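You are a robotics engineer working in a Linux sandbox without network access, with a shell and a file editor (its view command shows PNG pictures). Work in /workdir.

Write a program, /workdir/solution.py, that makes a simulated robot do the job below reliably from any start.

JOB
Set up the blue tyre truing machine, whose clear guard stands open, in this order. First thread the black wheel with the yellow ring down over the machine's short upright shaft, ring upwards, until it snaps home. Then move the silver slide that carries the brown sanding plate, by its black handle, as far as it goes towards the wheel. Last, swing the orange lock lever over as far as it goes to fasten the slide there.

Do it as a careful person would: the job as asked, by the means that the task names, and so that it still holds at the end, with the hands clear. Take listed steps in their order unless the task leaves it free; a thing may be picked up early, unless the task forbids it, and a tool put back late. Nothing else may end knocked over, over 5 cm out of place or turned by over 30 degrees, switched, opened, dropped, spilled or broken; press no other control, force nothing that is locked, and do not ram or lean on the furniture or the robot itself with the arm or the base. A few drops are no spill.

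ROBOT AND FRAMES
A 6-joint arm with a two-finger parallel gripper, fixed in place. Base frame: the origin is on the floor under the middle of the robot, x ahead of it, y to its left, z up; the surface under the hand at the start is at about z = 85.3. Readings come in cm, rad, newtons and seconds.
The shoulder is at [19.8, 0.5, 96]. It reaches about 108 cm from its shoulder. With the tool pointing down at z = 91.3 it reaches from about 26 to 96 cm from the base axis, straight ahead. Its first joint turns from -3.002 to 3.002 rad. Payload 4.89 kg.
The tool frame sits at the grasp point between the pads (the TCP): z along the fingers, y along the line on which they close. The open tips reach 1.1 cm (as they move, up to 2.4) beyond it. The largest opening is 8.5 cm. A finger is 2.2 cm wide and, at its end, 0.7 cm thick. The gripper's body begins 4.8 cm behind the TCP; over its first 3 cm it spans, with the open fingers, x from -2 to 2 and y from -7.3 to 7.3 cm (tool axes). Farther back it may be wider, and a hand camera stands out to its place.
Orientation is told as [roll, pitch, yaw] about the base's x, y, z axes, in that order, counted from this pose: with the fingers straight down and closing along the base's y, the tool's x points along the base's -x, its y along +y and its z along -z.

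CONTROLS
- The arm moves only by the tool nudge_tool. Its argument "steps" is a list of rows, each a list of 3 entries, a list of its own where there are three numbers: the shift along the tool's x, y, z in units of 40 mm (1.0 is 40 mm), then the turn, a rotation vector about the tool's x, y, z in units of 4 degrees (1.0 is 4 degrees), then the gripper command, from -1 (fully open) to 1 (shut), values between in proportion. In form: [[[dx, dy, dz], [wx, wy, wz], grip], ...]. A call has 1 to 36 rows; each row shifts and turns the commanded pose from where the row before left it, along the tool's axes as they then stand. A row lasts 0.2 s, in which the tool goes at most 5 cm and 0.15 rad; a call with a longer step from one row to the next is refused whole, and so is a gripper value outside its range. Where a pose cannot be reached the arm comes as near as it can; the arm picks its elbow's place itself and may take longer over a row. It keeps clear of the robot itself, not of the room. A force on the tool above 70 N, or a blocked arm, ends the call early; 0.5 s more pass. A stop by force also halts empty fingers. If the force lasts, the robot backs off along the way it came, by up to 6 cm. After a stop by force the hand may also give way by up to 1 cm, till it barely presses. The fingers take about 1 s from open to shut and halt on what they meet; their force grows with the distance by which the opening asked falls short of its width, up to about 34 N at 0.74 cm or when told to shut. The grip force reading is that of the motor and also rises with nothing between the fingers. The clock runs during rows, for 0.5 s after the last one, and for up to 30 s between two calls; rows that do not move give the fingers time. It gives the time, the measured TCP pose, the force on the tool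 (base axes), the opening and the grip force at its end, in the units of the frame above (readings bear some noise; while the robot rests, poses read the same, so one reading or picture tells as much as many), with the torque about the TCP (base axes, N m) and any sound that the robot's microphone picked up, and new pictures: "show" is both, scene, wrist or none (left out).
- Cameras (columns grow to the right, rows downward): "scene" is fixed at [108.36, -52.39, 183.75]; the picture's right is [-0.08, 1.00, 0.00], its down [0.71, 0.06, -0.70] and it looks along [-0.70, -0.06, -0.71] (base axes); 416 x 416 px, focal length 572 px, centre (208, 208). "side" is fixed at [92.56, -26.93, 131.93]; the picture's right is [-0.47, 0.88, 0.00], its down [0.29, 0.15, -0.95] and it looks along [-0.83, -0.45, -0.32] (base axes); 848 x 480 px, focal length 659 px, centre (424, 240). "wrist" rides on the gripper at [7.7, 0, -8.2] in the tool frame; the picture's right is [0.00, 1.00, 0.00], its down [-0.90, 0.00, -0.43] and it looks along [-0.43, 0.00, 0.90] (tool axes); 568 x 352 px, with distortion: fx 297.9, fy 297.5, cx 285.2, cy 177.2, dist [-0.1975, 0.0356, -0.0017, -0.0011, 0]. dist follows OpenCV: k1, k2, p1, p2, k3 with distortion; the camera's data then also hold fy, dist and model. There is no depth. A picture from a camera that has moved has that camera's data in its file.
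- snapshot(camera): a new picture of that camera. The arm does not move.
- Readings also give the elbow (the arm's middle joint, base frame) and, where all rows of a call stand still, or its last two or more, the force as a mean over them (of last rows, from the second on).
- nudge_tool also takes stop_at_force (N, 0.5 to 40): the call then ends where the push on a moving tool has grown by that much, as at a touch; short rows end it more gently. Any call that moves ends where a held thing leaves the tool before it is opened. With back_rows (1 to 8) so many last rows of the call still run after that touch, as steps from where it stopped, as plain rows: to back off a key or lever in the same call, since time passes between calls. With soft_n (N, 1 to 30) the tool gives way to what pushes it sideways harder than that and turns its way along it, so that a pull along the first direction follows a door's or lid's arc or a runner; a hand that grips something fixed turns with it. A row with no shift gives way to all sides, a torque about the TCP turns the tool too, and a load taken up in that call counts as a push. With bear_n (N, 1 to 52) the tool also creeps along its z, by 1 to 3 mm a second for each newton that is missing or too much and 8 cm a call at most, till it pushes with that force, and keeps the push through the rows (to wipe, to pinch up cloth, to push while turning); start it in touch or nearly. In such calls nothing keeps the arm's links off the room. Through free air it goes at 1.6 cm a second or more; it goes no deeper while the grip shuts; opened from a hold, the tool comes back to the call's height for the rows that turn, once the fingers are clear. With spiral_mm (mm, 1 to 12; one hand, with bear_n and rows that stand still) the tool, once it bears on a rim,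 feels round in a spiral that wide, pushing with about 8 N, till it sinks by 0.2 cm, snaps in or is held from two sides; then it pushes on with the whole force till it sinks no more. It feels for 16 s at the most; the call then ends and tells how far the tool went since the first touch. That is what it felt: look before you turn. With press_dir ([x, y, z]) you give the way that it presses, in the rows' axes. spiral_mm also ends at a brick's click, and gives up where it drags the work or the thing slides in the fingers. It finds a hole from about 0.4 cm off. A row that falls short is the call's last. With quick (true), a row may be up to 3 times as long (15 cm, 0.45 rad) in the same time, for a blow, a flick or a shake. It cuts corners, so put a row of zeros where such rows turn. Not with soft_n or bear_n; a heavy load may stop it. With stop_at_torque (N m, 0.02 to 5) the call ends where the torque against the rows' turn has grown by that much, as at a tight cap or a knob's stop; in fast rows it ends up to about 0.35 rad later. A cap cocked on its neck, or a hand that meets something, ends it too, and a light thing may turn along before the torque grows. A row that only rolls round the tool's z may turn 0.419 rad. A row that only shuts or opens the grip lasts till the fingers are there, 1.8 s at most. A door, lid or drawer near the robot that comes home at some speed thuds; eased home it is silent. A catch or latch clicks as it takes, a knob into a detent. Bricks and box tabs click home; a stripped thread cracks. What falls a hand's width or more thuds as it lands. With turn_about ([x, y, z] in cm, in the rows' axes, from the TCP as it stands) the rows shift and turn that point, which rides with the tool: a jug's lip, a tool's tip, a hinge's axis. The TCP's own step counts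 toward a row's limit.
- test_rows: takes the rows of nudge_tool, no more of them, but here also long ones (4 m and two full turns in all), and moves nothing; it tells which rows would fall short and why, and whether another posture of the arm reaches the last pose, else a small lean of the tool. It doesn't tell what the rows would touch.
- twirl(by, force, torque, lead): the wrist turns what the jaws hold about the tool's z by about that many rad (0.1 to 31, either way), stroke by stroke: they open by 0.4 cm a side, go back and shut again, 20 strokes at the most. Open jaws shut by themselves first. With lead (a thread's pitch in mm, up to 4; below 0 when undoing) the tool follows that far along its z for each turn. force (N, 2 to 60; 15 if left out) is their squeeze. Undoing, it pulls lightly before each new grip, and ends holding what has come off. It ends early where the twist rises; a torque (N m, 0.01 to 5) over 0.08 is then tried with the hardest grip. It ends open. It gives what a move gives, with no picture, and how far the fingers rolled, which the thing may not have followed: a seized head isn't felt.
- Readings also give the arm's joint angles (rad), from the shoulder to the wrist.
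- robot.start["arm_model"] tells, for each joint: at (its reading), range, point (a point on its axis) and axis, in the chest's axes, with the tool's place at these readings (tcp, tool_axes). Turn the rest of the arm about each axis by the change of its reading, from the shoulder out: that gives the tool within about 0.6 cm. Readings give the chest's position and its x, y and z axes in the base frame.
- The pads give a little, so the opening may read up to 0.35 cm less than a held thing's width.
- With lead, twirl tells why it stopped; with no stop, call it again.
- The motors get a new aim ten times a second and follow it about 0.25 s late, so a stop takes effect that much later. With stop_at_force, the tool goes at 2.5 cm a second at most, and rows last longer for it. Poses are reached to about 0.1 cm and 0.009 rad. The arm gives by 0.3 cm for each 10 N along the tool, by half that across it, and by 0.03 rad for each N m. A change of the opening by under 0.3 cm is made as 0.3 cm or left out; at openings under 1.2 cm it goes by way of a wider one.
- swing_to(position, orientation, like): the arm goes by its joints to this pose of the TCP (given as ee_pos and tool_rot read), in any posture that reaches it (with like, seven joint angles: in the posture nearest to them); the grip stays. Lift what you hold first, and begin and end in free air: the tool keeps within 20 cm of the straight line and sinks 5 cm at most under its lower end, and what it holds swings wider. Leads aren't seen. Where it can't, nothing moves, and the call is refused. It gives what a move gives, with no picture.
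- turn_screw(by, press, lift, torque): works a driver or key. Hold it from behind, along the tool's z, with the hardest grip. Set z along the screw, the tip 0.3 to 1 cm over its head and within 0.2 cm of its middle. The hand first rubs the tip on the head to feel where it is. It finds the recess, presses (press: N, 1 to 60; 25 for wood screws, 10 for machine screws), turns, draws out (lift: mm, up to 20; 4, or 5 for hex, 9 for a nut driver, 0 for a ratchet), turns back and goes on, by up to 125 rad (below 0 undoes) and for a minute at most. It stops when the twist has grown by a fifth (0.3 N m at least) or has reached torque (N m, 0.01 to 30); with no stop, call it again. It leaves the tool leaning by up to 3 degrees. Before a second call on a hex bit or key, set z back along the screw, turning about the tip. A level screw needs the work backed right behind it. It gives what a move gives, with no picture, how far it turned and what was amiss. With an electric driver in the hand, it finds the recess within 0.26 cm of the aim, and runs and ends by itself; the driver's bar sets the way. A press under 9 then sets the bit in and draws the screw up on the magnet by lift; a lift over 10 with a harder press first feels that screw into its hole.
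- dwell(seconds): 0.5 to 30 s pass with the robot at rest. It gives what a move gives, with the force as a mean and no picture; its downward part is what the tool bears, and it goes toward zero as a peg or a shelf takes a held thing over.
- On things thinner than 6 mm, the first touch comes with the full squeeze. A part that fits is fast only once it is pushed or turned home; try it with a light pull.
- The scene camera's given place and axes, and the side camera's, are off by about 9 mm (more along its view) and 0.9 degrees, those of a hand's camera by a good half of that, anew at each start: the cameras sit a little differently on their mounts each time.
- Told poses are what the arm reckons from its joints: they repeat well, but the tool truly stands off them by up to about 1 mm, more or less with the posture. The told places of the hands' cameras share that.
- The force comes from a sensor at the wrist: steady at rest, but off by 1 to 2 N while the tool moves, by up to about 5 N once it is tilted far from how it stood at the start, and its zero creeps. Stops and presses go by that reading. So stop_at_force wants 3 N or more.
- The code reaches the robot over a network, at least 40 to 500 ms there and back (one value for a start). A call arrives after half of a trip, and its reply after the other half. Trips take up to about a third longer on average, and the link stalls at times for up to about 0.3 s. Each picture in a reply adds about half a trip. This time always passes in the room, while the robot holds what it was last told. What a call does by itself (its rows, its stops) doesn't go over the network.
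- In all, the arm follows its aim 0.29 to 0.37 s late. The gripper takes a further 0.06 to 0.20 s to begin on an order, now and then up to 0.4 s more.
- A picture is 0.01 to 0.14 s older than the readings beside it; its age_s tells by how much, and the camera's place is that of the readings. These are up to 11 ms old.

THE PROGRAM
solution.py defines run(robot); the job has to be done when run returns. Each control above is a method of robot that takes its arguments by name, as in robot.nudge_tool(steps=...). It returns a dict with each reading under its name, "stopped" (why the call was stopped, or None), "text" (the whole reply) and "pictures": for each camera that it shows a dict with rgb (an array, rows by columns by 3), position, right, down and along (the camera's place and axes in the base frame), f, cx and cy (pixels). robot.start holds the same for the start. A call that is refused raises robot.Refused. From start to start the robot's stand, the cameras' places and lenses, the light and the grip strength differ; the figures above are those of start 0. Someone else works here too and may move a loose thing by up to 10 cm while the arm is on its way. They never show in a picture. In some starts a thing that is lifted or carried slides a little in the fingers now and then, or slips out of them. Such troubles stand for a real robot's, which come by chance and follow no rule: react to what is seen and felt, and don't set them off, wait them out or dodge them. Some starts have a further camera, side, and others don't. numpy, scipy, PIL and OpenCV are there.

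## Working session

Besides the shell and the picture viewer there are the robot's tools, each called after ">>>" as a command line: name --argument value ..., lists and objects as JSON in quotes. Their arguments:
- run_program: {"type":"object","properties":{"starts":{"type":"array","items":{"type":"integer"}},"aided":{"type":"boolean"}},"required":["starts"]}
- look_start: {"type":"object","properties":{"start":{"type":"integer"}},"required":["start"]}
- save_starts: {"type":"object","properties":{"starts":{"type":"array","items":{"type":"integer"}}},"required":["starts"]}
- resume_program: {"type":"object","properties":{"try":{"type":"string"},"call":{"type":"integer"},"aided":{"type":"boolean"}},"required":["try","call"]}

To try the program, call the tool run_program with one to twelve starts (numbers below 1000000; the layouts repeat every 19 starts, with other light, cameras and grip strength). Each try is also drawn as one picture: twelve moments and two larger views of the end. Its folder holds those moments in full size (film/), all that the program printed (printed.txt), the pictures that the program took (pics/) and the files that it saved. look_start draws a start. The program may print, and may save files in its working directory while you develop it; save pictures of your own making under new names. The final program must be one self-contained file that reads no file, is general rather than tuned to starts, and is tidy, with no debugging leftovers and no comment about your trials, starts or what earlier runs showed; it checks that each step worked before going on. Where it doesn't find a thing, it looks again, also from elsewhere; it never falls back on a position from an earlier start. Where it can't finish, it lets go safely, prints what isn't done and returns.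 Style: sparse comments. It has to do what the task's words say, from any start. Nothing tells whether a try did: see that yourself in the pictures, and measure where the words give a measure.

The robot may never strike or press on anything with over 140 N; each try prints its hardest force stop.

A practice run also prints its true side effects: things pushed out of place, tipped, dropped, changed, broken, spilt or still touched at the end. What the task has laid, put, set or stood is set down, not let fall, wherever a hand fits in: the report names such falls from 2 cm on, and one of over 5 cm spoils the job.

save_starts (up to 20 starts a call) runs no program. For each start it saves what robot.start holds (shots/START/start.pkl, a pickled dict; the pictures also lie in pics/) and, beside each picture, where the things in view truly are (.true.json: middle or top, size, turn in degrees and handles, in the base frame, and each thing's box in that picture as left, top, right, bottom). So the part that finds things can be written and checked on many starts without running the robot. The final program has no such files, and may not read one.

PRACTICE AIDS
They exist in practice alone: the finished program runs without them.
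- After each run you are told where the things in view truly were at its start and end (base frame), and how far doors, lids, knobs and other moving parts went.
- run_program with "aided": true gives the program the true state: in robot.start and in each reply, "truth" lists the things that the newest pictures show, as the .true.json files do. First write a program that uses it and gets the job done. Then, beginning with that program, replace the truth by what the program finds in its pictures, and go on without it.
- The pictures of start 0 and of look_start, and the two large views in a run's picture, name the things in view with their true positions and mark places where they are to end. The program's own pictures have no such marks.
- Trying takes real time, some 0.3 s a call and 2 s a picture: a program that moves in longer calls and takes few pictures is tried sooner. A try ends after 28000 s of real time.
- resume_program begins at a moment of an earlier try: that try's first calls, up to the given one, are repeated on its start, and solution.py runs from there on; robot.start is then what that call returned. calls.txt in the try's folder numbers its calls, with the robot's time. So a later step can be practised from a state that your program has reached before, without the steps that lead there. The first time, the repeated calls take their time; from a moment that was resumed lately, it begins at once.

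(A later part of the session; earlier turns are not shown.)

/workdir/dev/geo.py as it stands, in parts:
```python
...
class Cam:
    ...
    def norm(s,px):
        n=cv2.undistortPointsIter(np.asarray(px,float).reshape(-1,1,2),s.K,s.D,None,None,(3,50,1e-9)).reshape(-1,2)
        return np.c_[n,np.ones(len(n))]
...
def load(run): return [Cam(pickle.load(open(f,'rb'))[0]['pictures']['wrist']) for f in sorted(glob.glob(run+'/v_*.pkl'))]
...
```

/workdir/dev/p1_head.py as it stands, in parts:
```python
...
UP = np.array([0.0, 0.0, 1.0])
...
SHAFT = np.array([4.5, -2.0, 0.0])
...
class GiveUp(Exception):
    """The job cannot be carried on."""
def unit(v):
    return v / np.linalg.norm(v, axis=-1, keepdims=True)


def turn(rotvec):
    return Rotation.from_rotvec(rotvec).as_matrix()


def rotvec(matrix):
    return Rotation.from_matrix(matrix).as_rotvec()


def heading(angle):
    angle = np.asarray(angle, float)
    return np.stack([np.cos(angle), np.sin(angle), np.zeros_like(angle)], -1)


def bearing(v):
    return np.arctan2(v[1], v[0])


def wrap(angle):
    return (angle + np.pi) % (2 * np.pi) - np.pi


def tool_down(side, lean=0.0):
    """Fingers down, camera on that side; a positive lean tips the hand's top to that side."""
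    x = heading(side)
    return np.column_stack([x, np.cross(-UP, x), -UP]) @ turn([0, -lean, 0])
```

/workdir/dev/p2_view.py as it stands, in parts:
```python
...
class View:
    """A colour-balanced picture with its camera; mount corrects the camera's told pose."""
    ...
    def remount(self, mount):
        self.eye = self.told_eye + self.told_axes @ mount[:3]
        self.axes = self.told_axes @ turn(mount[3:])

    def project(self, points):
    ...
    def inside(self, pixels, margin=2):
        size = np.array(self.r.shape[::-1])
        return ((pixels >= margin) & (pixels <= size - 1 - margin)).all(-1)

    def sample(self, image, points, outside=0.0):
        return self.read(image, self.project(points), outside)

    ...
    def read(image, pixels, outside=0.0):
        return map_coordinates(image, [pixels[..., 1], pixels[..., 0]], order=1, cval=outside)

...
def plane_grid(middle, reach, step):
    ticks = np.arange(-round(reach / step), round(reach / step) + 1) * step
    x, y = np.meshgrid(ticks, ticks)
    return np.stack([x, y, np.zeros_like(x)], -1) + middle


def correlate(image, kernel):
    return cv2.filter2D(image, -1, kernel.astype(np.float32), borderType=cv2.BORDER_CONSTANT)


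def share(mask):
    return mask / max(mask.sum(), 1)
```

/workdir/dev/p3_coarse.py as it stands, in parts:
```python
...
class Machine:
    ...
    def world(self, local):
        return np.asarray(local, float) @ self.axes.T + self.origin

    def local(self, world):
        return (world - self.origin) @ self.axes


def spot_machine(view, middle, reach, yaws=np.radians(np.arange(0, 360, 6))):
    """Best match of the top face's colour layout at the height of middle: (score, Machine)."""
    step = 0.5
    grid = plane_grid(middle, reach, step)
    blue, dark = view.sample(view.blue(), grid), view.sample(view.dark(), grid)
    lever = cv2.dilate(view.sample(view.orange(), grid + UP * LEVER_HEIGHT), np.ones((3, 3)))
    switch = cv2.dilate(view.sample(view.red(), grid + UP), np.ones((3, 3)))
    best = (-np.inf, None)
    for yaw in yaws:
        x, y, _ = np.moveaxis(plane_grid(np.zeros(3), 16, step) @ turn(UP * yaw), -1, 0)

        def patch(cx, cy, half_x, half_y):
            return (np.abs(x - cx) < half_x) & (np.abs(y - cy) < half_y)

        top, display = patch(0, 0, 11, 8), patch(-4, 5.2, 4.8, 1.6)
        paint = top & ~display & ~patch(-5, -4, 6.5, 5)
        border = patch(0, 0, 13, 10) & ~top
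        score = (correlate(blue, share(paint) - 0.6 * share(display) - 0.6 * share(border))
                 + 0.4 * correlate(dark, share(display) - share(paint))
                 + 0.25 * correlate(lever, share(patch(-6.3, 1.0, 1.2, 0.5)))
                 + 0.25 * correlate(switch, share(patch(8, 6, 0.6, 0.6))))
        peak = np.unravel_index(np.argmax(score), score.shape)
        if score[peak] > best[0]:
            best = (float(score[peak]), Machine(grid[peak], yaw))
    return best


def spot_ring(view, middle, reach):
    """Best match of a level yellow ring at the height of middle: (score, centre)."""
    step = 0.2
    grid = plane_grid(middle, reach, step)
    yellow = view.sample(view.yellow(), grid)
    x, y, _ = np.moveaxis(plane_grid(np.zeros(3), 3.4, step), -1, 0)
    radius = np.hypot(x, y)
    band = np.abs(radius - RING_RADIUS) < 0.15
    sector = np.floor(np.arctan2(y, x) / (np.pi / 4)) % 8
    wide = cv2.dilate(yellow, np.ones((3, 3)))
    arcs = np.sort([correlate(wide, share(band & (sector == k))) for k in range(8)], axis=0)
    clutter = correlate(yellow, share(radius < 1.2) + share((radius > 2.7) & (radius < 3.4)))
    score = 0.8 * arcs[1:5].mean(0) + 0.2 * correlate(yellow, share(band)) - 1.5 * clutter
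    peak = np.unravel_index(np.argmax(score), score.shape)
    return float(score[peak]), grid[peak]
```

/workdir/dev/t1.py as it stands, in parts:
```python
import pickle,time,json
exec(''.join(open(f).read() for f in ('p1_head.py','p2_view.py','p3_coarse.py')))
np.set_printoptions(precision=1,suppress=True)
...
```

```bash
cd /workdir/dev; python3 - <<'EOF'
s=open('p1_head.py').read()
s=s.replace("    return Rotation.from_rotvec(rotvec).as_matrix()","    return cv2.Rodrigues(np.array(rotvec, float))[0]").replace("def turn(rotvec):","def turn(vector):").replace("np.array(rotvec, float)","np.array(vector, float)")
open('p1_head.py','w').write(s)
s=open('p3_coarse.py').read()
s=s.replace("""    grid = plane_grid(middle, reach, step)
    blue, dark = view.sample(view.blue(), grid), view.sample(view.dark(), grid)
""","""    grid = plane_grid(middle, reach, step)
    painted = correlate(view.sample(view.blue(), grid), share(np.ones((25, 25)))) > 0.3
    if not painted.any():
        return 0.0, None
    x0, y0, width, height = cv2.boundingRect(cv2.dilate(painted.astype(np.uint8), np.ones((41, 41))))
    grid = grid[y0:y0 + height, x0:x0 + width]
    blue, dark = view.sample(view.blue(), grid), view.sample(view.dark(), grid)
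""").replace("""        score = (correlate(blue, share(paint) - 0.6 * share(display) - 0.6 * share(border))
                 + 0.4 * correlate(dark, share(display) - share(paint))
                 + 0.25 * correlate(lever, share(patch(-6.3, 1.0, 1.2, 0.5)))
                 + 0.25 * correlate(switch, share(patch(8, 6, 0.6, 0.6))))
""","""        score = (correlate(blue, 0.7 * share(paint) - 0.6 * share(display) - 0.4 * share(border))
                 + 0.5 * correlate(dark, share(display) - share(paint))
                 + 0.35 * correlate(lever, share(patch(-6.3, 1.0, 1.2, 0.5)))
                 + 0.25 * correlate(switch, share(patch(8, 6, 0.6, 0.6))))
""").replace("best = (-np.inf, None)","best = (0.0, None)")
i=s.index('def spot_ring')
ring=s[i:]; s=s[:i]
s+='''def outline():
    """Edges of the blue paint: points, normals towards the paint, and which are the box's rim."""
    points, normals, rim = [], [], []

    def rectangle(cx, cy, half_x, half_y, z, box=False, corner=0.35):
        for side in np.radians([0, 90, 180, 270]):
            out, along = heading(side), heading(side + np.pi / 2)
            half = np.array([half_x, half_y, 0])
            length = abs(along) @ half - corner
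            for t in np.linspace(-length, length, int(length / (0.35 if box else 0.2)) + 2):
                points.append([cx, cy, z] + out * (abs(out) @ half) + along * t)
                normals.append(-out if box else out)
                rim.append(box)

    rectangle(0, 0, 10.92, 7.92, -0.08, box=True, corner=0.8)
    rectangle(-4.0, 5.18, 4.85, 1.6, 0.08)
    rectangle(8.0, 5.45, 1.03, 1.3, 0.08)
    for out in heading(np.linspace(0, 2 * np.pi, 30, endpoint=False)):
        points.append(SHAFT + 0.45 * UP + 1.42 * out)
        normals.append(out)
        rim.append(False)
    return np.array(points), np.array(normals), np.array(rim)


OUTLINE = outline()


def find_edges(view, image, points, normals, width):
    """Steepest rise of image along each normal: pixels, pixel normals and steepness."""
    at = view.project(points)
    along = unit(view.project(points + 0.02 * np.cross(normals, UP)) - at + 1e-9)
    across = along[:, ::-1] * [1, -1]
    outward = view.project(points + 0.02 * normals) - at
    across *= np.where((across * outward).sum(1) < 0, -1, 1)[:, None]
    ticks = np.arange(-width - 2, width + 2.1, 0.5)
    line = at[:, None] + ticks[:, None] * across[:, None]
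    profile = np.mean([view.read(image, line + k * along[:, None]) for k in (-1.5, 0, 1.5)], 0)
    slope = gaussian_filter1d(profile, 2.0, axis=1, order=1)
    peak = np.argmax(slope[:, 3:-3], axis=1) + 3
    left, top, right = (slope[np.arange(len(at)), peak + k] for k in (-1, 0, 1))
    shift = 0.25 * (left - right) / np.minimum(left - 2 * top + right, -1e-6)
    sound = view.inside(at, width + 3) & (top >= left) & (top >= right)
    return at + (ticks[peak] + shift)[:, None] * across, across, np.where(sound, top, 0)


def fit_machine(views, machine, mount=None, widths=(9, 5, 3)):
    """Fit the outline to the views, and the camera's mount too where one is given.

    Returns the machine, the mount and for each view the share of edges that agree.
    """
    state = np.r_[machine.origin, machine.yaw, [] if mount is None else mount]
    points, normals, rim = OUTLINE

    def apply(x):
        if mount is not None:
            for view in views:
                view.remount(x[4:])
        return Machine(x[:3], x[3])

    for width in widths:
        machine, found = apply(state), []
        for view in views:
            facing = ((machine.local(view.eye) - points) * normals).sum(1)
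            use = (~rim | (facing > 0.5)) & view.inside(view.project(machine.world(points)), 12)
            at, across, steep = find_edges(view, view.b - view.r, machine.world(points[use]),
                                           normals[use] @ machine.axes.T, width)
            keep = steep > 2.0
            found.append((points[use][keep], at[keep], across[keep], max(use.sum(), 60)))
        if min(len(f[0]) for f in found) < 20:
            return machine, mount, np.zeros(len(views))

        def misses(x):
            trial = apply(x)
            return [((view.project(trial.world(p)) - at) * across).sum(1)
                    for view, (p, at, across, _) in zip(views, found)]

        def residuals(x):
            prior = x[4:] / np.repeat([1.5, 0.03], 3) if mount is not None else []
            return np.concatenate(misses(x) + [prior])

        state = least_squares(residuals, state, loss="cauchy", f_scale=width / 5, x_scale="jac").x
    agree = [np.sum(np.abs(miss) < 1.2) / f[3] for miss, f in zip(misses(state), found)]
    return apply(state), state[4:], np.array(agree)


'''
open('p3_coarse.py','w').write(s)
open('p4_wheel.py','w').write("# ---------------------------------------------------------------- finding the wheel\n\n"+ring)
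EOF
cat > p5_arm.py <<'EOF'
# ---------------------------------------------------------------- the arm

class Kinematics:
    def __init__(self, start):
        model = start["arm_model"]
        chest, axes = np.array(start["chest position"]), np.array(start["chest axes"])
        self.zero = np.array(model["at"])
        self.points = np.array(model["point"]) @ axes + chest
        self.axes = np.array(model["axis"]) @ axes
        self.tcp = np.array(model["tcp"]) @ axes + chest
        self.tool = Rotation.from_matrix((np.array(model["tool_axes"]) @ axes).T).as_matrix()
        self.limits = np.array(model["range"])
        self.base = self.points[0]

    def forward(self, joints):
        rot, shift, points, axes = np.eye(3), np.zeros(3), [], []
        for point, axis, angle in zip(self.points, self.axes, joints - self.zero):
            points.append(rot @ point + shift)
            axes.append(rot @ axis)
            step = turn(axis * angle)
            shift, rot = shift + rot @ (point - step @ point), rot @ step
        p, axes = rot @ self.tcp + shift, np.array(axes)
        return p, rot @ self.tool, np.hstack([np.cross(axes, p - points), 30 * axes]).T

    def solve(self, p, rot):
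        """Joint angles in the usual elbow-up posture, or None where the pose is out of reach."""
        first = bearing(p - self.base) - 0.2
        joints = np.array([first, 0.4, 0, 1.2, 1.6, np.pi / 2, first - bearing(-rot[:, 0])])
        for _ in range(40):
            now, now_rot, jacobian = self.forward(joints)
            error = np.r_[p - now, 30 * rotvec(rot @ now_rot.T)]
            if np.linalg.norm(error) < 0.02:
                joints[6] = wrap(joints[6])
                return joints if abs(joints[6]) < self.limits[6, 1] - 0.1 else None
            step = jacobian.T @ np.linalg.solve(jacobian @ jacobian.T + np.eye(6), error)
            joints += step / max(1, np.abs(step).max() / 0.3)
            joints[3] = max(joints[3], 0.22)
        return None


class Arm:
    """Moves in the base frame; aim is the commanded pose, from which the rows count."""

    def __init__(self, robot):
        self.robot, self.kinematics = robot, Kinematics(robot.start)
        self.grip, self.sounds = -1.0, []
        self.note(robot.start)
        self.forget_aim()

    def note(self, reply):
        self.reply = reply
        self.p = np.array(reply["ee_pos"], float)
        self.rot = Rotation.from_euler("xyz", reply["tool_rot"]).as_matrix() @ np.diag([-1, 1, -1])
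        self.joints = np.array(reply["joint angles"], float)
        self.force = np.array(reply.get("mean force", reply["contact_force"]), float)
        self.width = reply["gripper_width"]
        self.stopped = reply["stopped"]
        self.sounds += [line for line in reply["text"].splitlines() if line.startswith("heard")]

    def forget_aim(self):
        self.aim, self.aim_rot = self.p.copy(), self.rot.copy()

    def reaches(self, p, rot):
        return self.kinematics.solve(p, rot) is not None

    def still(self, count):
        return [[[0, 0, 0], [0, 0, 0], self.grip]] * count

    def follow(self, poses, rest=0, **options):
        """Run through the poses, one a row. True where nothing stopped the arm."""
        rows = []
        for p, rot in poses:
            rows.append([(self.aim_rot.T @ (p - self.aim) / 4).tolist(),
                         (np.degrees(rotvec(self.aim_rot.T @ rot)) / 4).tolist(), self.grip])
            self.aim, self.aim_rot = p, rot
        rows += self.still(rest)
        for first in range(0, len(rows), 36):
            self.note(self.robot.nudge_tool(steps=rows[first:first + 36], show="none", **options))
            if self.stopped:
                break
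        astray = (np.linalg.norm(self.p - self.aim) > 0.35
                  or np.linalg.norm(rotvec(self.rot.T @ self.aim_rot)) > 0.04)
        if self.stopped or "bear_n" in options or (astray and np.linalg.norm(self.force) < 4):
            self.forget_aim()
        return not self.stopped

    def line(self, p, rot, step):
        change = self.aim_rot.T @ rot
        twist = np.arctan2(change[1, 0] - change[0, 1], change[0, 0] + change[1, 1])
        swing = rotvec(change @ turn(-twist * UP))
        goal = self.kinematics.solve(p, rot)
        if goal is not None:
            twist += 2 * np.pi * round((goal[6] - self.joints[6] - twist) / (2 * np.pi))
        count = max(np.linalg.norm(p - self.aim) / step, np.hypot(np.linalg.norm(swing), twist) / 0.13)
        ramp = np.linspace(0, 1, int(count) + 2)[1:]
        return [(self.aim + s * (p - self.aim), self.aim_rot @ turn(s * swing) @ turn(s * twist * UP))
                for s in ramp]

    def move(self, p, rot=None, step=3.0, rest=1, **options):
        rot = self.aim_rot if rot is None else rot
        return self.follow(self.line(np.array(p, float), rot, step), rest, **options)

    def settle(self, p, rot=None):
        """Move, and take out what the arm has missed."""
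        rot = self.aim_rot if rot is None else rot
        self.move(p, rot)
        for _ in range(3):
            if np.linalg.norm(p - self.p) < 0.04:
                break
            self.move(self.aim + 0.8 * (p - self.p), rot)

    def open_to(self, width):
        self.grip = float(np.clip(1 - 2 * width / 8.5, -1, 1))
        self.follow([], rest=3)

    def swing(self, joints):
        p, rot, _ = self.kinematics.forward(joints)
        angles = Rotation.from_matrix(rot @ np.diag([-1, 1, -1])).as_euler("xyz")
        self.note(self.robot.swing_to(position=p.tolist(), orientation=angles.tolist(),
                                      like=joints.tolist()))
        self.forget_aim()

    def unfold(self, p, rot):
        """From any other posture, come to the usual one by way of standing upright."""
        usual = self.kinematics.solve(self.p, tool_down(self.joints[0] + np.pi))
        if usual is not None and np.abs(usual - self.joints)[:6].max() < 0.5:
            return
        goal = self.kinematics.solve(p, rot)
        upright = np.array([self.joints[0], 0.05, 0, 0.6, 0.65, np.pi / 2, self.joints[6]])
        for target in (upright, np.r_[goal[0], upright[1:6], goal[6]], goal):
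            begin = self.joints.copy()
            count = int(np.abs(target - begin)[:6].max() / 0.8) + 1
            for s in np.linspace(0, 1, count + 1)[1:]:
                self.swing(begin + s * (target - begin))
                if self.stopped:
                    raise GiveUp("the arm was stopped while unfolding")


EOF
cat > collect.py <<'EOF'
import pickle
def run(robot):
    arm=Arm(robot); n=[0]
    def snap(tag):
        r=robot.snapshot(camera='wrist'); pickle.dump((r,arm.reply),open(f'v_{n[0]:02d}_{tag}.pkl','wb')); n[0]+=1
        print(tag,arm.reply['time_s'],arm.p,arm.aim.round(2),arm.joints,arm.stopped)
        return View(r['pictures']['wrist'])
    s,m=spot_machine(View(robot.start['pictures']['scene']),UP*91.8,110)
    s,w=spot_ring(View(robot.start['pictures']['scene']),m.origin-2.9*UP,60)
    p,R=m.world([0,4,24]),tool_down(m.front)
    arm.unfold(p,R)
    arm.move(p,R,rest=2); v=snap('first')
    s,m=spot_machine(v,m.origin,20); m,_,ag=fit_machine([v],m); print(s,m.origin,m.yaw,ag)
    for loc,side,lean in [((-2,2,16),70,20),((0,2,15),0,22),((3,3,16),-75,0),((1,1,15),0,0)]:
        arm.move(m.world(loc),tool_down(m.front+np.radians(side),np.radians(lean)),rest=2); snap('cal')
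    out=bearing(w-arm.kinematics.base)
    for back,z,side,lean in [(6,20,0,0),(6,20,70,10),(0,12,0,0),(0,7,0,0)]:
        p=w-back*heading(out)+z*UP; R=tool_down(m.front+np.radians(side),np.radians(lean))
        while not arm.reaches(p,R): p=p-0.5*heading(out)
        arm.move(p,R,rest=2); snap('wheel')
EOF
cat p1_head.py p2_view.py p3_coarse.py p4_wheel.py p5_arm.py collect.py > ../solution.py; python3 - <<'EOF'
import pickle
exec(open('../solution.py').read())
S=pickle.load(open('../shots/17/start.pkl','rb'));k=Kinematics(S)
print(k.solve(np.array([47.29, -75.63, 100.02]),tool_down(np.pi/4)), '[-1.229, 1.033, 0.0, 0.372, 1.403, 1.567, 1.126]')
for s in range(19):
    d=pickle.load(open(f'../shots/{s}/start.pkl','rb'));q=np.array(d['joint angles'])
    u=k.solve(np.array(d['ee_pos']),tool_down(q[0]+np.pi));print(s,None if u is None else np.abs(u-q)[:6].max().round(2),end='; ')
print(tool_down(np.pi/4,.3).round(2))
EOF
```

```text
[-1.22717677  1.02991481  0.          0.37862969  1.40858106  1.57076523
  1.12901771] [-1.229, 1.033, 0.0, 0.372, 1.403, 1.567, 1.126]
0 0.0; 1 0.0; 2 0.0; 3 0.0; 4 0.0; 5 0.0; 6 0.0; 7 0.0; 8 0.0; 9 0.0; 10 0.0; 11 0.0; 12 0.0; 13 0.0; 14 0.0; 15 0.0; 16 0.0; 17 3.83; 18 0.0; [[ 0.68  0.71 -0.21]
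 [ 0.68 -0.71 -0.21]
 [-0.3   0.   -0.96]]
```

>>> run_program --starts '[17,1,2,3,4,8,11,13,15,9]' --aided true

```text
start 17: the program crashed; ended at 2 s after 1 calls; force stops 0; side effects: truer feed was not taken as far as it goes; truer lock was not taken as far as it goes; picture: runs/007_start17/film.png
truly, at the start (base frame, cm): truer arbor middle [30.1, -71.1, 93.8], turned to 0.0 degrees (shut 0.0, open 360.0); truer feed slide middle [24.2, -65.2, 93.8], slid to 0.0 (shut 0.0, open 2.6); truer feed lock lever middle [24.9, -62.2, 94.2], turned to 0.0 degrees (shut 0.0, open 70.0); tyre warmer plug middle [-6.1, -62.7, 94.2], turned 135.0 degrees; tyre warmer lid middle [19.0, -41.8, 93.4], turned to -0.0 degrees (shut 0.0, open 105.0); tyre warmer cord middle [2.7, -54.7, 86.1]; warmer heat dial middle [22.9, -32.0, 92.5], turned to 0.0 degrees (shut 0.0, open 140.0); tyre warmer middle [21.2, -39.6, 88.9], turned 135.0 degrees
truly, at the end (base frame, cm): truer arbor middle [30.1, -71.1, 93.8], turned to 0.0 degrees (shut 0.0, open 360.0); truer feed slide middle [24.2, -65.2, 93.8], slid to 0.0 (shut 0.0, open 2.6); truer feed lock lever middle [24.9, -62.2, 94.2], turned to 0.0 degrees (shut 0.0, open 70.0); tyre warmer plug middle [-6.1, -62.7, 94.2], turned 135.0 degrees; tyre warmer lid middle [19.0, -41.8, 93.4], turned to -0.0 degrees (shut 0.0, open 105.0); tyre warmer cord middle [2.7, -54.7, 86.1]; warmer heat dial middle [22.9, -32.0, 92.5], turned to 0.0 degrees (shut 0.0, open 140.0); tyre warmer middle [21.2, -39.6, 88.9], turned 135.0 degrees
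truly, parts that move: truer arbor turns from 0 (shut) to 360 (open) degrees: 0 at the start, 0 to 0 on the way, 0 at the end; truer feed slide slides from 0 (shut) to 26 (open) mm: 0 at the start, 0 to 0 on the way, 0 at the end; truer feed lock lever turns from 0 (shut) to 70 (open) degrees: 0 at the start, 0 to 0 on the way, 0 at the end; tyre warmer lid turns from 0 (shut) to 105 (open) degrees: -0 at the start, -0 to -0 on the way, -0 at the end; warmer heat dial turns from 0 (shut) to 140 (open) degrees: 0 at the start, 0 to 0 on the way, 0 at the end
Traceback (most recent call last):
  File "solution.py", line 446, in run
    arm.unfold(p,R)
    ~~~~~~~~~~^^^^^
  File "solution.py", line 431, in unfold
    self.swing(begin + s * (target - begin))
    ~~~~~~~~~~^^^^^^^^^^^^^^^^^^^^^^^^^^^^^^
  File "solution.py", line 416, in swing
    self.note(self.robot.swing_to(position=p.tolist(), orientation=angles.tolist(),
              ~~~~~~~~~~~~~~~~~~~^^^^^^^^^^^^^^^^^^^^^^^^^^^^^^^^^^^^^^^^^^^^^^^^^^
Refused: it found no way there; nothing moved

start 1: the program ran to its end; ended at 35 s after 18 calls; force stops 0; side effects: truer feed was not taken as far as it goes; truer lock was not taken as far as it goes; picture: runs/007_start1/film.png
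truly, at the start (base frame, cm): truer arbor middle [33.6, -74.6, 93.8], turned to 0.0 degrees (shut 0.0, open 360.0); truer feed slide middle [27.7, -68.8, 93.8], slid to 0.0 (shut 0.0, open 2.6); truer feed lock lever middle [28.4, -65.7, 94.2], turned to 0.0 degrees (shut 0.0, open 70.0); tyre warmer lid middle [22.6, -45.3, 93.4], turned to -0.0 degrees (shut 0.0, open 105.0); sprung abrasive plate middle [30.2, -71.2, 95.8], slid to -0.0 (shut 0.0, open 0.3); warmer heat dial middle [26.4, -35.5, 92.5], turned to 0.0 degrees (shut 0.0, open 140.0); tyre warmer middle [24.7, -43.1, 88.9], turned 135.0 degrees; tyre truer middle [31.8, -70.0, 90.9], turned 135.0 degrees; truer power switch middle [41.7, -71.4, 92.4], slid to 0.0 (shut 0.0, open 1.0); truer guard middle [26.0, -81.7, 96.5], turned to 105.0 degrees (shut 0.0, open 105.0); tyre warmer cord middle [6.3, -58.3, 86.1]; hex driver middle [49.6, -51.7, 93.8], turned 135.0 degrees; tyre truer plug middle [8.8, -77.5, 94.2], turned 135.0 degrees; hex driver middle [52.1, -54.2, 93.8], turned 135.0 degrees; tyre warmer plug middle [-2.6, -66.2, 94.2], turned 135.0 degrees; tyre truer cord middle [14.3, -74.7, 86.7]
truly, at the end (base frame, cm): truer arbor middle [33.6, -74.6, 93.8], turned to 0.0 degrees (shut 0.0, open 360.0); truer feed slide middle [27.7, -68.8, 93.8], slid to 0.0 (shut 0.0, open 2.6); truer feed lock lever middle [28.4, -65.7, 94.2], turned to 0.0 degrees (shut 0.0, open 70.0); yellow-ringed rear wheel middle [58.0, -72.1, 87.1], turned 145.0 degrees; blue-ringed rear wheel middle [53.0, -67.9, 87.1], turned -175.0 degrees; hex driver middle [57.2, -59.3, 93.8], turned 135.0 degrees; truer power switch middle [41.7, -71.4, 92.4], slid to 0.0 (shut 0.0, open 1.0); nut driver middle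 [65.7, -73.6, 86.2], turned -70.0 degrees; treaded touring wheel middle [52.1, -86.6, 89.8], turned -162.0 degrees; triangular wishbone middle [65.2, -81.0, 85.6], turned 135.0 degrees; hex driver middle [54.7, -56.8, 93.8], turned 135.0 degrees; treaded touring wheel middle [52.1, -86.6, 86.9], turned 175.0 degrees; arched wishbone middle [64.2, -87.0, 85.6], turned 135.0 degrees; driver stand middle [53.4, -55.5, 87.6], turned 135.0 degrees; hex driver middle [52.1, -54.2, 93.8], turned 135.0 degrees; tyre caddy middle [52.8, -90.2, 87.7], turned 102.0 degrees
truly, parts that move: truer arbor turns from 0 (shut) to 360 (open) degrees: 0 at the start, 0 to 0 on the way, 0 at the end; truer feed slide slides from 0 (shut) to 26 (open) mm: 0 at the start, 0 to 0 on the way, 0 at the end; truer feed lock lever turns from 0 (shut) to 70 (open) degrees: 0 at the start, 0 to 0 on the way, 0 at the end; tyre warmer lid turns from 0 (shut) to 105 (open) degrees: -0 at the start, -0 to -0 on the way, -0 at the end; sprung abrasive plate slides from 0 (shut) to 3 (open) mm: -0 at the start, -0 to -0 on the way, -0 at the end; warmer heat dial turns from 0 (shut) to 140 (open) degrees: 0 at the start, 0 to 0 on the way, 0 at the end; truer power switch slides from 0 (shut) to 10 (open) mm: 0 at the start, 0 to 0 on the way, 0 at the end; truer guard turns from 0 (shut) to 105 (open) degrees: 105 at the start, 105 to 105 on the way, 105 at the end
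first 5.9 [ 34.74 -69.04 115.83] [ 34.68 -69.03 115.8 ] [-1.356  0.653  0.     0.653  1.302  1.573  0.949] None
1.4211351871490479 [ 32.17224173 -69.70979791  92.12450081] 5.5007854825684666 [0.87368421]
cal 10.2 [ 32.17 -66.86 108.21] [ 32.16 -66.88 108.12] [-1.419  0.344  0.     1.442  2.121  1.471 -0.269] None
cal 13.9 [ 33.59 -68.3  107.22] [ 33.58 -68.29 107.12] [-1.258  0.504  0.     1.206  1.901  1.911  1.059] None
cal 17.9 [ 36.39 -69.7  108.2 ] [ 36.41 -69.7  108.12] [-1.337  0.653  0.     0.85   1.501  1.571  2.325] None
cal 21.9 [ 33.58 -69.66 107.22] [ 33.59 -69.71 107.12] [-1.372  0.614  0.     0.939  1.555  1.573  0.977] None
wheel 25.1 [ 53.34 -67.94 108.99] [ 53.32 -68.04 108.9 ] [-1.124  0.946  0.     0.304  1.251  1.573  1.227] None
wheel 28.8 [ 54.18 -69.21 108.95] [ 54.17 -69.27 108.9 ] [-1.122  0.801  0.     0.63   1.6    1.569  0.009] None
wheel 32.7 [ 55.28 -70.81 100.96] [ 55.32 -70.92 100.9 ] [-1.119  1.052  0.     0.309  1.36   1.569  1.232] None
wheel 34.9 [ 56.5  -72.44  95.97] [ 56.46 -72.56  95.9 ] [-1.115  1.143  0.     0.262  1.401  1.569  1.236] None

start 2: the program ran to its end; ended at 33 s after 18 calls; force stops 0; side effects: truer feed was not taken as far as it goes; truer lock was not taken as far as it goes; picture: runs/007_start2/film.png
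truly, at the start (base frame, cm): truer arbor middle [30.1, -71.1, 93.8], turned to 0.0 degrees (shut 0.0, open 360.0); truer feed slide middle [24.2, -65.2, 93.8], slid to 0.0 (shut 0.0, open 2.6); truer feed lock lever middle [24.9, -62.2, 94.2], turned to 0.0 degrees (shut 0.0, open 70.0); tyre warmer lid middle [19.0, -41.8, 93.4], turned to -0.0 degrees (shut 0.0, open 105.0); warmer heat dial middle [22.9, -32.0, 92.5], turned to 0.0 degrees (shut 0.0, open 140.0); tyre warmer middle [21.2, -39.6, 88.9], turned 135.0 degrees; sprung abrasive plate middle [26.7, -67.7, 95.8], slid to -0.0 (shut 0.0, open 0.3); tyre warmer plug middle [-6.1, -62.7, 94.2], turned 135.0 degrees; tyre warmer cord middle [2.7, -54.7, 86.1]; tyre truer plug middle [5.2, -74.0, 94.2], turned 135.0 degrees; tyre truer middle [28.3, -66.5, 90.9], turned 135.0 degrees; truer guard middle [22.5, -78.2, 96.5], turned to 105.0 degrees (shut 0.0, open 105.0); truer power switch middle [38.2, -67.9, 92.4], slid to 0.0 (shut 0.0, open 1.0)
truly, at the end (base frame, cm): truer arbor middle [30.1, -71.1, 93.8], turned to 0.0 degrees (shut 0.0, open 360.0); truer feed slide middle [24.2, -65.2, 93.8], slid to 0.0 (shut 0.0, open 2.6); truer feed lock lever middle [24.9, -62.2, 94.2], turned to 0.0 degrees (shut 0.0, open 70.0); yellow-ringed rear wheel middle [54.4, -68.6, 87.1], turned 145.0 degrees; blue-ringed rear wheel middle [49.5, -64.3, 87.1], turned -175.0 degrees; hex driver middle [53.7, -55.8, 93.8], turned 135.0 degrees; nut driver middle [62.2, -70.0, 86.2], turned -70.0 degrees; triangular wishbone middle [61.7, -77.5, 85.6], turned 135.0 degrees; hex driver middle [51.1, -53.2, 93.8], turned 135.0 degrees; truer power switch middle [38.2, -67.9, 92.4], slid to 0.0 (shut 0.0, open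 1.0); treaded touring wheel middle [48.5, -83.1, 89.8], turned -162.0 degrees; driver stand middle [49.9, -52.0, 87.6], turned 135.0 degrees; arched wishbone middle [60.7, -83.5, 85.6], turned 135.0 degrees; treaded touring wheel middle [48.5, -83.1, 86.9], turned 175.0 degrees; hex driver middle [48.6, -50.7, 93.8], turned 135.0 degrees; roll damper middle [55.5, -87.0, 86.1], turned 138.0 degrees
truly, parts that move: truer arbor turns from 0 (shut) to 360 (open) degrees: 0 at the start, 0 to 0 on the way, 0 at the end; truer feed slide slides from 0 (shut) to 26 (open) mm: 0 at the start, 0 to 0 on the way, 0 at the end; truer feed lock lever turns from 0 (shut) to 70 (open) degrees: 0 at the start, 0 to 0 on the way, 0 at the end; tyre warmer lid turns from 0 (shut) to 105 (open) degrees: -0 at the start, -0 to -0 on the way, -0 at the end; warmer heat dial turns from 0 (shut) to 140 (open) degrees: 0 at the start, 0 to 0 on the way, 0 at the end; sprung abrasive plate slides from 0 (shut) to 3 (open) mm: -0 at the start, -0 to -0 on the way, -0 at the end; truer guard turns from 0 (shut) to 105 (open) degrees: 105 at the start, 105 to 105 on the way, 105 at the end; truer power switch slides from 0 (shut) to 10 (open) mm: 0 at the start, 0 to 0 on the way, 0 at the end
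first 5.5 [ 33.74 -63.45 115.78] [ 33.68 -63.53 115.8 ] [-1.353  0.473  0.     0.939  1.408  1.573  0.946] None
1.4141396284103394 [ 28.03602181 -65.84882321  91.31295088] 5.493620677745875 [0.84210526]
cal 9.4 [ 28.13 -63.01 107.35] [ 28.05 -63.02 107.31] [-1.478  0.232  0.     1.609  2.169  1.452 -0.321] None
cal 12.9 [ 29.49 -64.38 106.37] [ 29.46 -64.44 106.31] [-1.3    0.382  0.     1.41   1.988  1.906  1.023] None
cal 16.6 [ 32.31 -65.83 107.34] [ 32.28 -65.87 107.31] [-1.382  0.501  0.     1.114  1.614  1.567  2.286] None
cal 20.3 [ 29.54 -65.87 106.4 ] [ 29.45 -65.85 106.31] [-1.422  0.478  0.     1.171  1.649  1.567  0.937] None
wheel 23.4 [ 52.09 -62.95 108.91] [ 52.06 -63.05 108.9 ] [-1.112  0.721  0.     0.717  1.435  1.569  1.248] None
wheel 26.9 [ 52.07 -62.95 108.88] [ 52.06 -63.05 108.9 ] [-1.11   0.59   0.     0.988  1.752  1.574  0.026] None
wheel 30.4 [ 55.62 -67.77 100.88] [ 55.6 -67.9 100.9] [-1.098  0.922  0.     0.562  1.484  1.573  1.262] None
wheel 32.2 [ 55.63 -67.77  95.91] [ 55.6 -67.9  95.9] [-1.098  0.918  0.     0.696  1.614  1.573  1.262] None

start 3: the program ran to its end; ended at 33 s after 18 calls; force stops 0; side effects: truer feed was not taken as far as it goes; truer lock was not taken as far as it goes; picture: runs/007_start3/film.png
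truly, at the start (base frame, cm): truer arbor middle [26.5, -74.6, 93.8], turned to 0.0 degrees (shut 0.0, open 360.0); truer feed slide middle [20.7, -68.8, 93.8], slid to 0.0 (shut 0.0, open 2.6); truer feed lock lever middle [21.3, -65.7, 94.2], turned to 0.0 degrees (shut 0.0, open 70.0); warmer heat dial middle [19.4, -35.5, 92.5], turned to 0.0 degrees (shut 0.0, open 140.0); tyre warmer lid middle [15.5, -45.3, 93.4], turned to -0.0 degrees (shut 0.0, open 105.0); tyre warmer middle [17.7, -43.1, 88.9], turned 135.0 degrees; hex driver middle [42.5, -51.7, 93.8], turned 135.0 degrees; sponge middle [42.4, -42.4, 86.9]; microfibre cloth middle [34.7, -23.7, 85.3], its own corners [[49.0, -22.6, 85.3], [34.0, -9.7, 85.3], [21.1, -24.7, 85.6], [36.0, -37.5, 85.3]], 100% lying open; sprung abrasive plate middle [23.1, -71.2, 95.8], slid to -0.0 (shut 0.0, open 0.3); hex driver middle [45.0, -54.2, 93.8], turned 135.0 degrees; tyre truer middle [24.7, -70.0, 90.9], turned 135.0 degrees; hex driver middle [47.6, -56.8, 93.8], turned 135.0 degrees; driver stand middle [46.3, -55.5, 87.6], turned 135.0 degrees; tyre warmer cord middle [-0.8, -58.3, 86.1]; truer power switch middle [34.6, -71.4, 92.4], slid to 0.0 (shut 0.0, open 1.0)
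truly, at the end (base frame, cm): truer arbor middle [26.5, -74.6, 93.8], turned to 0.0 degrees (shut 0.0, open 360.0); truer feed slide middle [20.7, -68.8, 93.8], slid to 0.0 (shut 0.0, open 2.6); truer feed lock lever middle [21.3, -65.7, 94.2], turned to 0.0 degrees (shut 0.0, open 70.0); yellow-ringed rear wheel middle [50.9, -72.1, 87.1], turned 145.0 degrees; blue-ringed rear wheel middle [46.0, -67.9, 87.1], turned -175.0 degrees; treaded touring wheel middle [45.0, -86.6, 89.8], turned -162.0 degrees; truer power switch middle [34.6, -71.4, 92.4], slid to 0.0 (shut 0.0, open 1.0); hex driver middle [50.1, -59.3, 93.8], turned 135.0 degrees; nut driver middle [58.6, -73.6, 86.2], turned -70.0 degrees; triangular wishbone middle [58.1, -81.0, 85.6], turned 135.0 degrees; treaded touring wheel middle [45.0, -86.6, 86.9], turned 175.0 degrees; hex driver middle [47.6, -56.8, 93.8], turned 135.0 degrees; arched wishbone middle [57.1, -87.0, 85.6], turned 135.0 degrees; tyre caddy middle [45.8, -90.2, 87.7], turned 102.0 degrees; roll damper middle [52.0, -90.5, 86.1], turned 138.0 degrees; driver stand middle [46.3, -55.5, 87.6], turned 135.0 degrees
truly, parts that move: truer arbor turns from 0 (shut) to 360 (open) degrees: 0 at the start, 0 to 0 on the way, 0 at the end; truer feed slide slides from 0 (shut) to 26 (open) mm: 0 at the start, 0 to 0 on the way, 0 at the end; truer feed lock lever turns from 0 (shut) to 70 (open) degrees: 0 at the start, 0 to 0 on the way, 0 at the end; warmer heat dial turns from 0 (shut) to 140 (open) degrees: 0 at the start, 0 to 0 on the way, 0 at the end; tyre warmer lid turns from 0 (shut) to 105 (open) degrees: -0 at the start, -0 to -0 on the way, -0 at the end; sprung abrasive plate slides from 0 (shut) to 3 (open) mm: -0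 at the start, -0 to -0 on the way, -0 at the end; truer power switch slides from 0 (shut) to 10 (open) mm: 0 at the start, 0 to 0 on the way, 0 at the end; truer guard turns from 0 (shut) to 105 (open) degrees: 105 at the start, 105 to 105 on the way, 105 at the end
first 7.1 [ 25.7  -69.03 115.73] [ 25.68 -69.03 115.8 ] [-1.48   0.548  0.     0.826  1.372  1.574  0.826] None
1.3411777019500732 [ 24.37243871 -70.92597178  90.41591994] 5.500325781825815 [0.87894737]
cal 10.8 [ 24.36 -68.11 106.43] [ 24.37 -68.1  106.42] [-1.548  0.328  0.     1.506  2.152  1.429 -0.391] None
cal 14.2 [ 25.81 -69.53 105.4 ] [ 25.78 -69.51 105.42] [-1.375  0.463  0.     1.325  2.007  1.887  0.939] None
cal 17.7 [ 28.64 -70.95 106.42] [ 28.62 -70.92 106.42] [-1.442  0.604  0.     0.976  1.578  1.573  2.22 ] None
cal 21.3 [ 25.79 -70.95 105.46] [ 25.79 -70.92 105.42] [-1.48   0.583  0.     1.035  1.614  1.574  0.878] None
wheel 24.0 [ 46.15 -68.43 108.92] [ 46.16 -68.43 108.9 ] [-1.21   0.773  0.     0.627  1.396  1.574  1.15 ] None
wheel 27.4 [ 46.16 -68.44 108.89] [ 46.16 -68.43 108.9 ] [-1.215  0.627  0.     0.929  1.728  1.555 -0.08 ] None
wheel 30.7 [ 49.24 -73.56 100.86] [ 49.2 -73.6 100.9] [-1.196  0.988  0.     0.44   1.426  1.574  1.159] None
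wheel 32.5 [ 49.22 -73.52  95.92] [ 49.2 -73.6  95.9] [-1.196  0.969  0.     0.599  1.569  1.574  1.157] None

start 4: the program ran to its end; ended at 31 s after 18 calls; force stops 0; side effects: truer feed was not taken as far as it goes; truer lock was not taken as far as it goes; picture: runs/007_start4/film.png
truly, at the start (base frame, cm): truer arbor middle [33.6, -74.6, 93.8], turned to 0.0 degrees (shut 0.0, open 360.0); truer feed slide middle [27.7, -68.8, 93.8], slid to 0.0 (shut 0.0, open 2.6); truer feed lock lever middle [28.4, -65.7, 94.2], turned to 0.0 degrees (shut 0.0, open 70.0); warmer heat dial middle [26.4, -35.5, 92.5], turned to 0.0 degrees (shut 0.0, open 140.0); tyre warmer lid middle [22.6, -45.3, 93.4], turned to -0.0 degrees (shut 0.0, open 105.0); tyre warmer middle [24.7, -43.1, 88.9], turned 135.0 degrees; microfibre cloth middle [41.7, -23.7, 85.3], its own corners [[56.1, -22.6, 85.3], [41.1, -9.7, 85.3], [28.1, -24.7, 85.6], [43.1, -37.5, 85.3]], 100% lying open; sponge middle [49.5, -42.4, 86.9]; hex driver middle [49.6, -51.7, 93.8], turned 135.0 degrees; sprung abrasive plate middle [30.2, -71.2, 95.8], slid to -0.0 (shut 0.0, open 0.3); tyre warmer cord middle [6.3, -58.3, 86.1]; hex driver middle [52.1, -54.2, 93.8], turned 135.0 degrees; tyre truer middle [31.8, -70.0, 90.9], turned 135.0 degrees; tyre warmer plug middle [-2.6, -66.2, 94.2], turned 135.0 degrees
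truly, at the end (base frame, cm): truer arbor middle [33.6, -74.6, 93.8], turned to 0.0 degrees (shut 0.0, open 360.0); truer feed slide middle [27.7, -68.8, 93.8], slid to 0.0 (shut 0.0, open 2.6); truer feed lock lever middle [28.4, -65.7, 94.2], turned to 0.0 degrees (shut 0.0, open 70.0); yellow-ringed rear wheel middle [58.0, -72.1, 87.1], turned 145.0 degrees; blue-ringed rear wheel middle [53.0, -67.9, 87.1], turned -175.0 degrees; hex driver middle [57.2, -59.3, 93.8], turned 135.0 degrees; truer power switch middle [41.7, -71.4, 92.4], slid to 0.0 (shut 0.0, open 1.0); hex driver middle [54.7, -56.8, 93.8], turned 135.0 degrees; nut driver middle [65.7, -73.6, 86.2], turned -70.0 degrees; treaded touring wheel middle [52.1, -86.6, 89.8], turned -162.0 degrees; triangular wishbone middle [65.2, -81.0, 85.6], turned 135.0 degrees; driver stand middle [53.4, -55.5, 87.6], turned 135.0 degrees; hex driver middle [52.1, -54.2, 93.8], turned 135.0 degrees; treaded touring wheel middle [52.1, -86.6, 86.9], turned 175.0 degrees; arched wishbone middle [64.2, -87.0, 85.6], turned 135.0 degrees; hex driver middle [49.6, -51.7, 93.8], turned 135.0 degrees
truly, parts that move: truer arbor turns from 0 (shut) to 360 (open) degrees: 0 at the start, 0 to 0 on the way, 0 at the end; truer feed slide slides from 0 (shut) to 26 (open) mm: 0 at the start, 0 to 0 on the way, 0 at the end; truer feed lock lever turns from 0 (shut) to 70 (open) degrees: 0 at the start, 0 to 0 on the way, 0 at the end; warmer heat dial turns from 0 (shut) to 140 (open) degrees: 0 at the start, 0 to 0 on the way, 0 at the end; tyre warmer lid turns from 0 (shut) to 105 (open) degrees: -0 at the start, -0 to -0 on the way, -0 at the end; sprung abrasive plate slides from 0 (shut) to 3 (open) mm: -0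 at the start, -0 to -0 on the way, -0 at the end; truer guard turns from 0 (shut) to 105 (open) degrees: 105 at the start, 105 to 105 on the way, 105 at the end; truer power switch slides from 0 (shut) to 10 (open) mm: 0 at the start, 0 to 0 on the way, 0 at the end
first 5.9 [ 31.73 -65.5  115.72] [ 31.68 -65.53 115.8 ] [-1.389  0.501  0.     0.901  1.401  1.567  0.909] None
1.4061193466186523 [ 31.36095154 -69.7608063   91.33072711] 5.5001337211980585 [0.87368421]
cal 9.7 [ 31.37 -66.89 107.28] [ 31.35 -66.93 107.33] [-1.433  0.346  0.     1.464  2.14   1.466 -0.284] None
cal 13.0 [ 32.84 -68.33 106.28] [ 32.77 -68.34 106.33] [-1.271  0.503  0.     1.232  1.922  1.909  1.054] None
cal 16.6 [ 35.62 -69.77 107.28] [ 35.6  -69.75 107.33] [-1.347  0.646  0.     0.885  1.525  1.571  2.314] None
cal 20.2 [ 32.8  -69.75 106.31] [ 32.78 -69.76 106.33] [-1.384  0.607  0.     0.972  1.581  1.571  0.97 ] None
wheel 22.9 [ 52.94 -65.85 108.9 ] [ 52.92 -66.01 108.9 ] [-1.119  0.834  0.     0.517  1.353  1.571  1.236] None
wheel 26.2 [ 52.92 -65.94 108.93] [ 52.92 -66.01 108.9 ] [-1.117  0.675  0.     0.848  1.7    1.576  0.01 ] None
wheel 29.6 [ 56.07 -70.4  100.87] [ 56.11 -70.49 100.9 ] [-1.11   1.058  0.     0.3    1.358  1.567  1.241] None
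wheel 31.3 [ 56.43 -70.88  95.87] [ 56.4 -70.9  95.9] [-1.108  1.049  0.     0.447  1.494  1.567  1.243] None

start 8: the program ran to its end; ended at 30 s after 18 calls; force stops 0; side effects: truer feed was not taken as far as it goes; truer lock was not taken as far as it goes; picture: runs/007_start8/film.png
truly, at the start (base frame, cm): truer arbor middle [30.1, -71.1, 93.8], turned to 0.0 degrees (shut 0.0, open 360.0); truer feed slide middle [24.2, -65.2, 93.8], slid to 0.0 (shut 0.0, open 2.6); truer feed lock lever middle [24.9, -62.2, 94.2], turned to 0.0 degrees (shut 0.0, open 70.0); tyre warmer lid middle [19.0, -41.8, 93.4], turned to -0.0 degrees (shut 0.0, open 105.0); warmer heat dial middle [22.9, -32.0, 92.5], turned to 0.0 degrees (shut 0.0, open 140.0); sprung abrasive plate middle [26.7, -67.7, 95.8], slid to -0.0 (shut 0.0, open 0.3); tyre warmer middle [21.2, -39.6, 88.9], turned 135.0 degrees; hex driver middle [46.0, -48.2, 93.8], turned 135.0 degrees; tyre truer middle [28.3, -66.5, 90.9], turned 135.0 degrees; truer power switch middle [38.2, -67.9, 92.4], slid to 0.0 (shut 0.0, open 1.0); hex driver middle [48.6, -50.7, 93.8], turned 135.0 degrees; sponge middle [46.0, -38.9, 86.9]; truer guard middle [22.5, -78.2, 96.5], turned to 105.0 degrees (shut 0.0, open 105.0); hex driver middle [51.1, -53.2, 93.8], turned 135.0 degrees; tyre warmer cord middle [2.7, -54.7, 86.1]; driver stand middle [49.9, -52.0, 87.6], turned 135.0 degrees
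truly, at the end (base frame, cm): truer arbor middle [30.1, -71.1, 93.8], turned to 0.0 degrees (shut 0.0, open 360.0); truer feed slide middle [24.2, -65.2, 93.8], slid to 0.0 (shut 0.0, open 2.6); truer feed lock lever middle [24.9, -62.2, 94.2], turned to 0.0 degrees (shut 0.0, open 70.0); yellow-ringed rear wheel middle [54.4, -68.6, 87.1], turned 145.0 degrees; blue-ringed rear wheel middle [49.5, -64.3, 87.1], turned -175.0 degrees; hex driver middle [53.7, -55.8, 93.8], turned 135.0 degrees; nut driver middle [62.2, -70.0, 86.2], turned -70.0 degrees; truer power switch middle [38.2, -67.9, 92.4], slid to 0.0 (shut 0.0, open 1.0); treaded touring wheel middle [48.5, -83.1, 89.8], turned -162.0 degrees; triangular wishbone middle [61.7, -77.5, 85.6], turned 135.0 degrees; treaded touring wheel middle [48.5, -83.1, 86.9], turned 175.0 degrees; hex driver middle [51.1, -53.2, 93.8], turned 135.0 degrees; arched wishbone middle [60.7, -83.5, 85.6], turned 135.0 degrees; driver stand middle [49.9, -52.0, 87.6], turned 135.0 degrees; tyre caddy middle [49.3, -86.6, 87.7], turned 102.0 degrees; hex driver middle [48.6, -50.7, 93.8], turned 135.0 degrees
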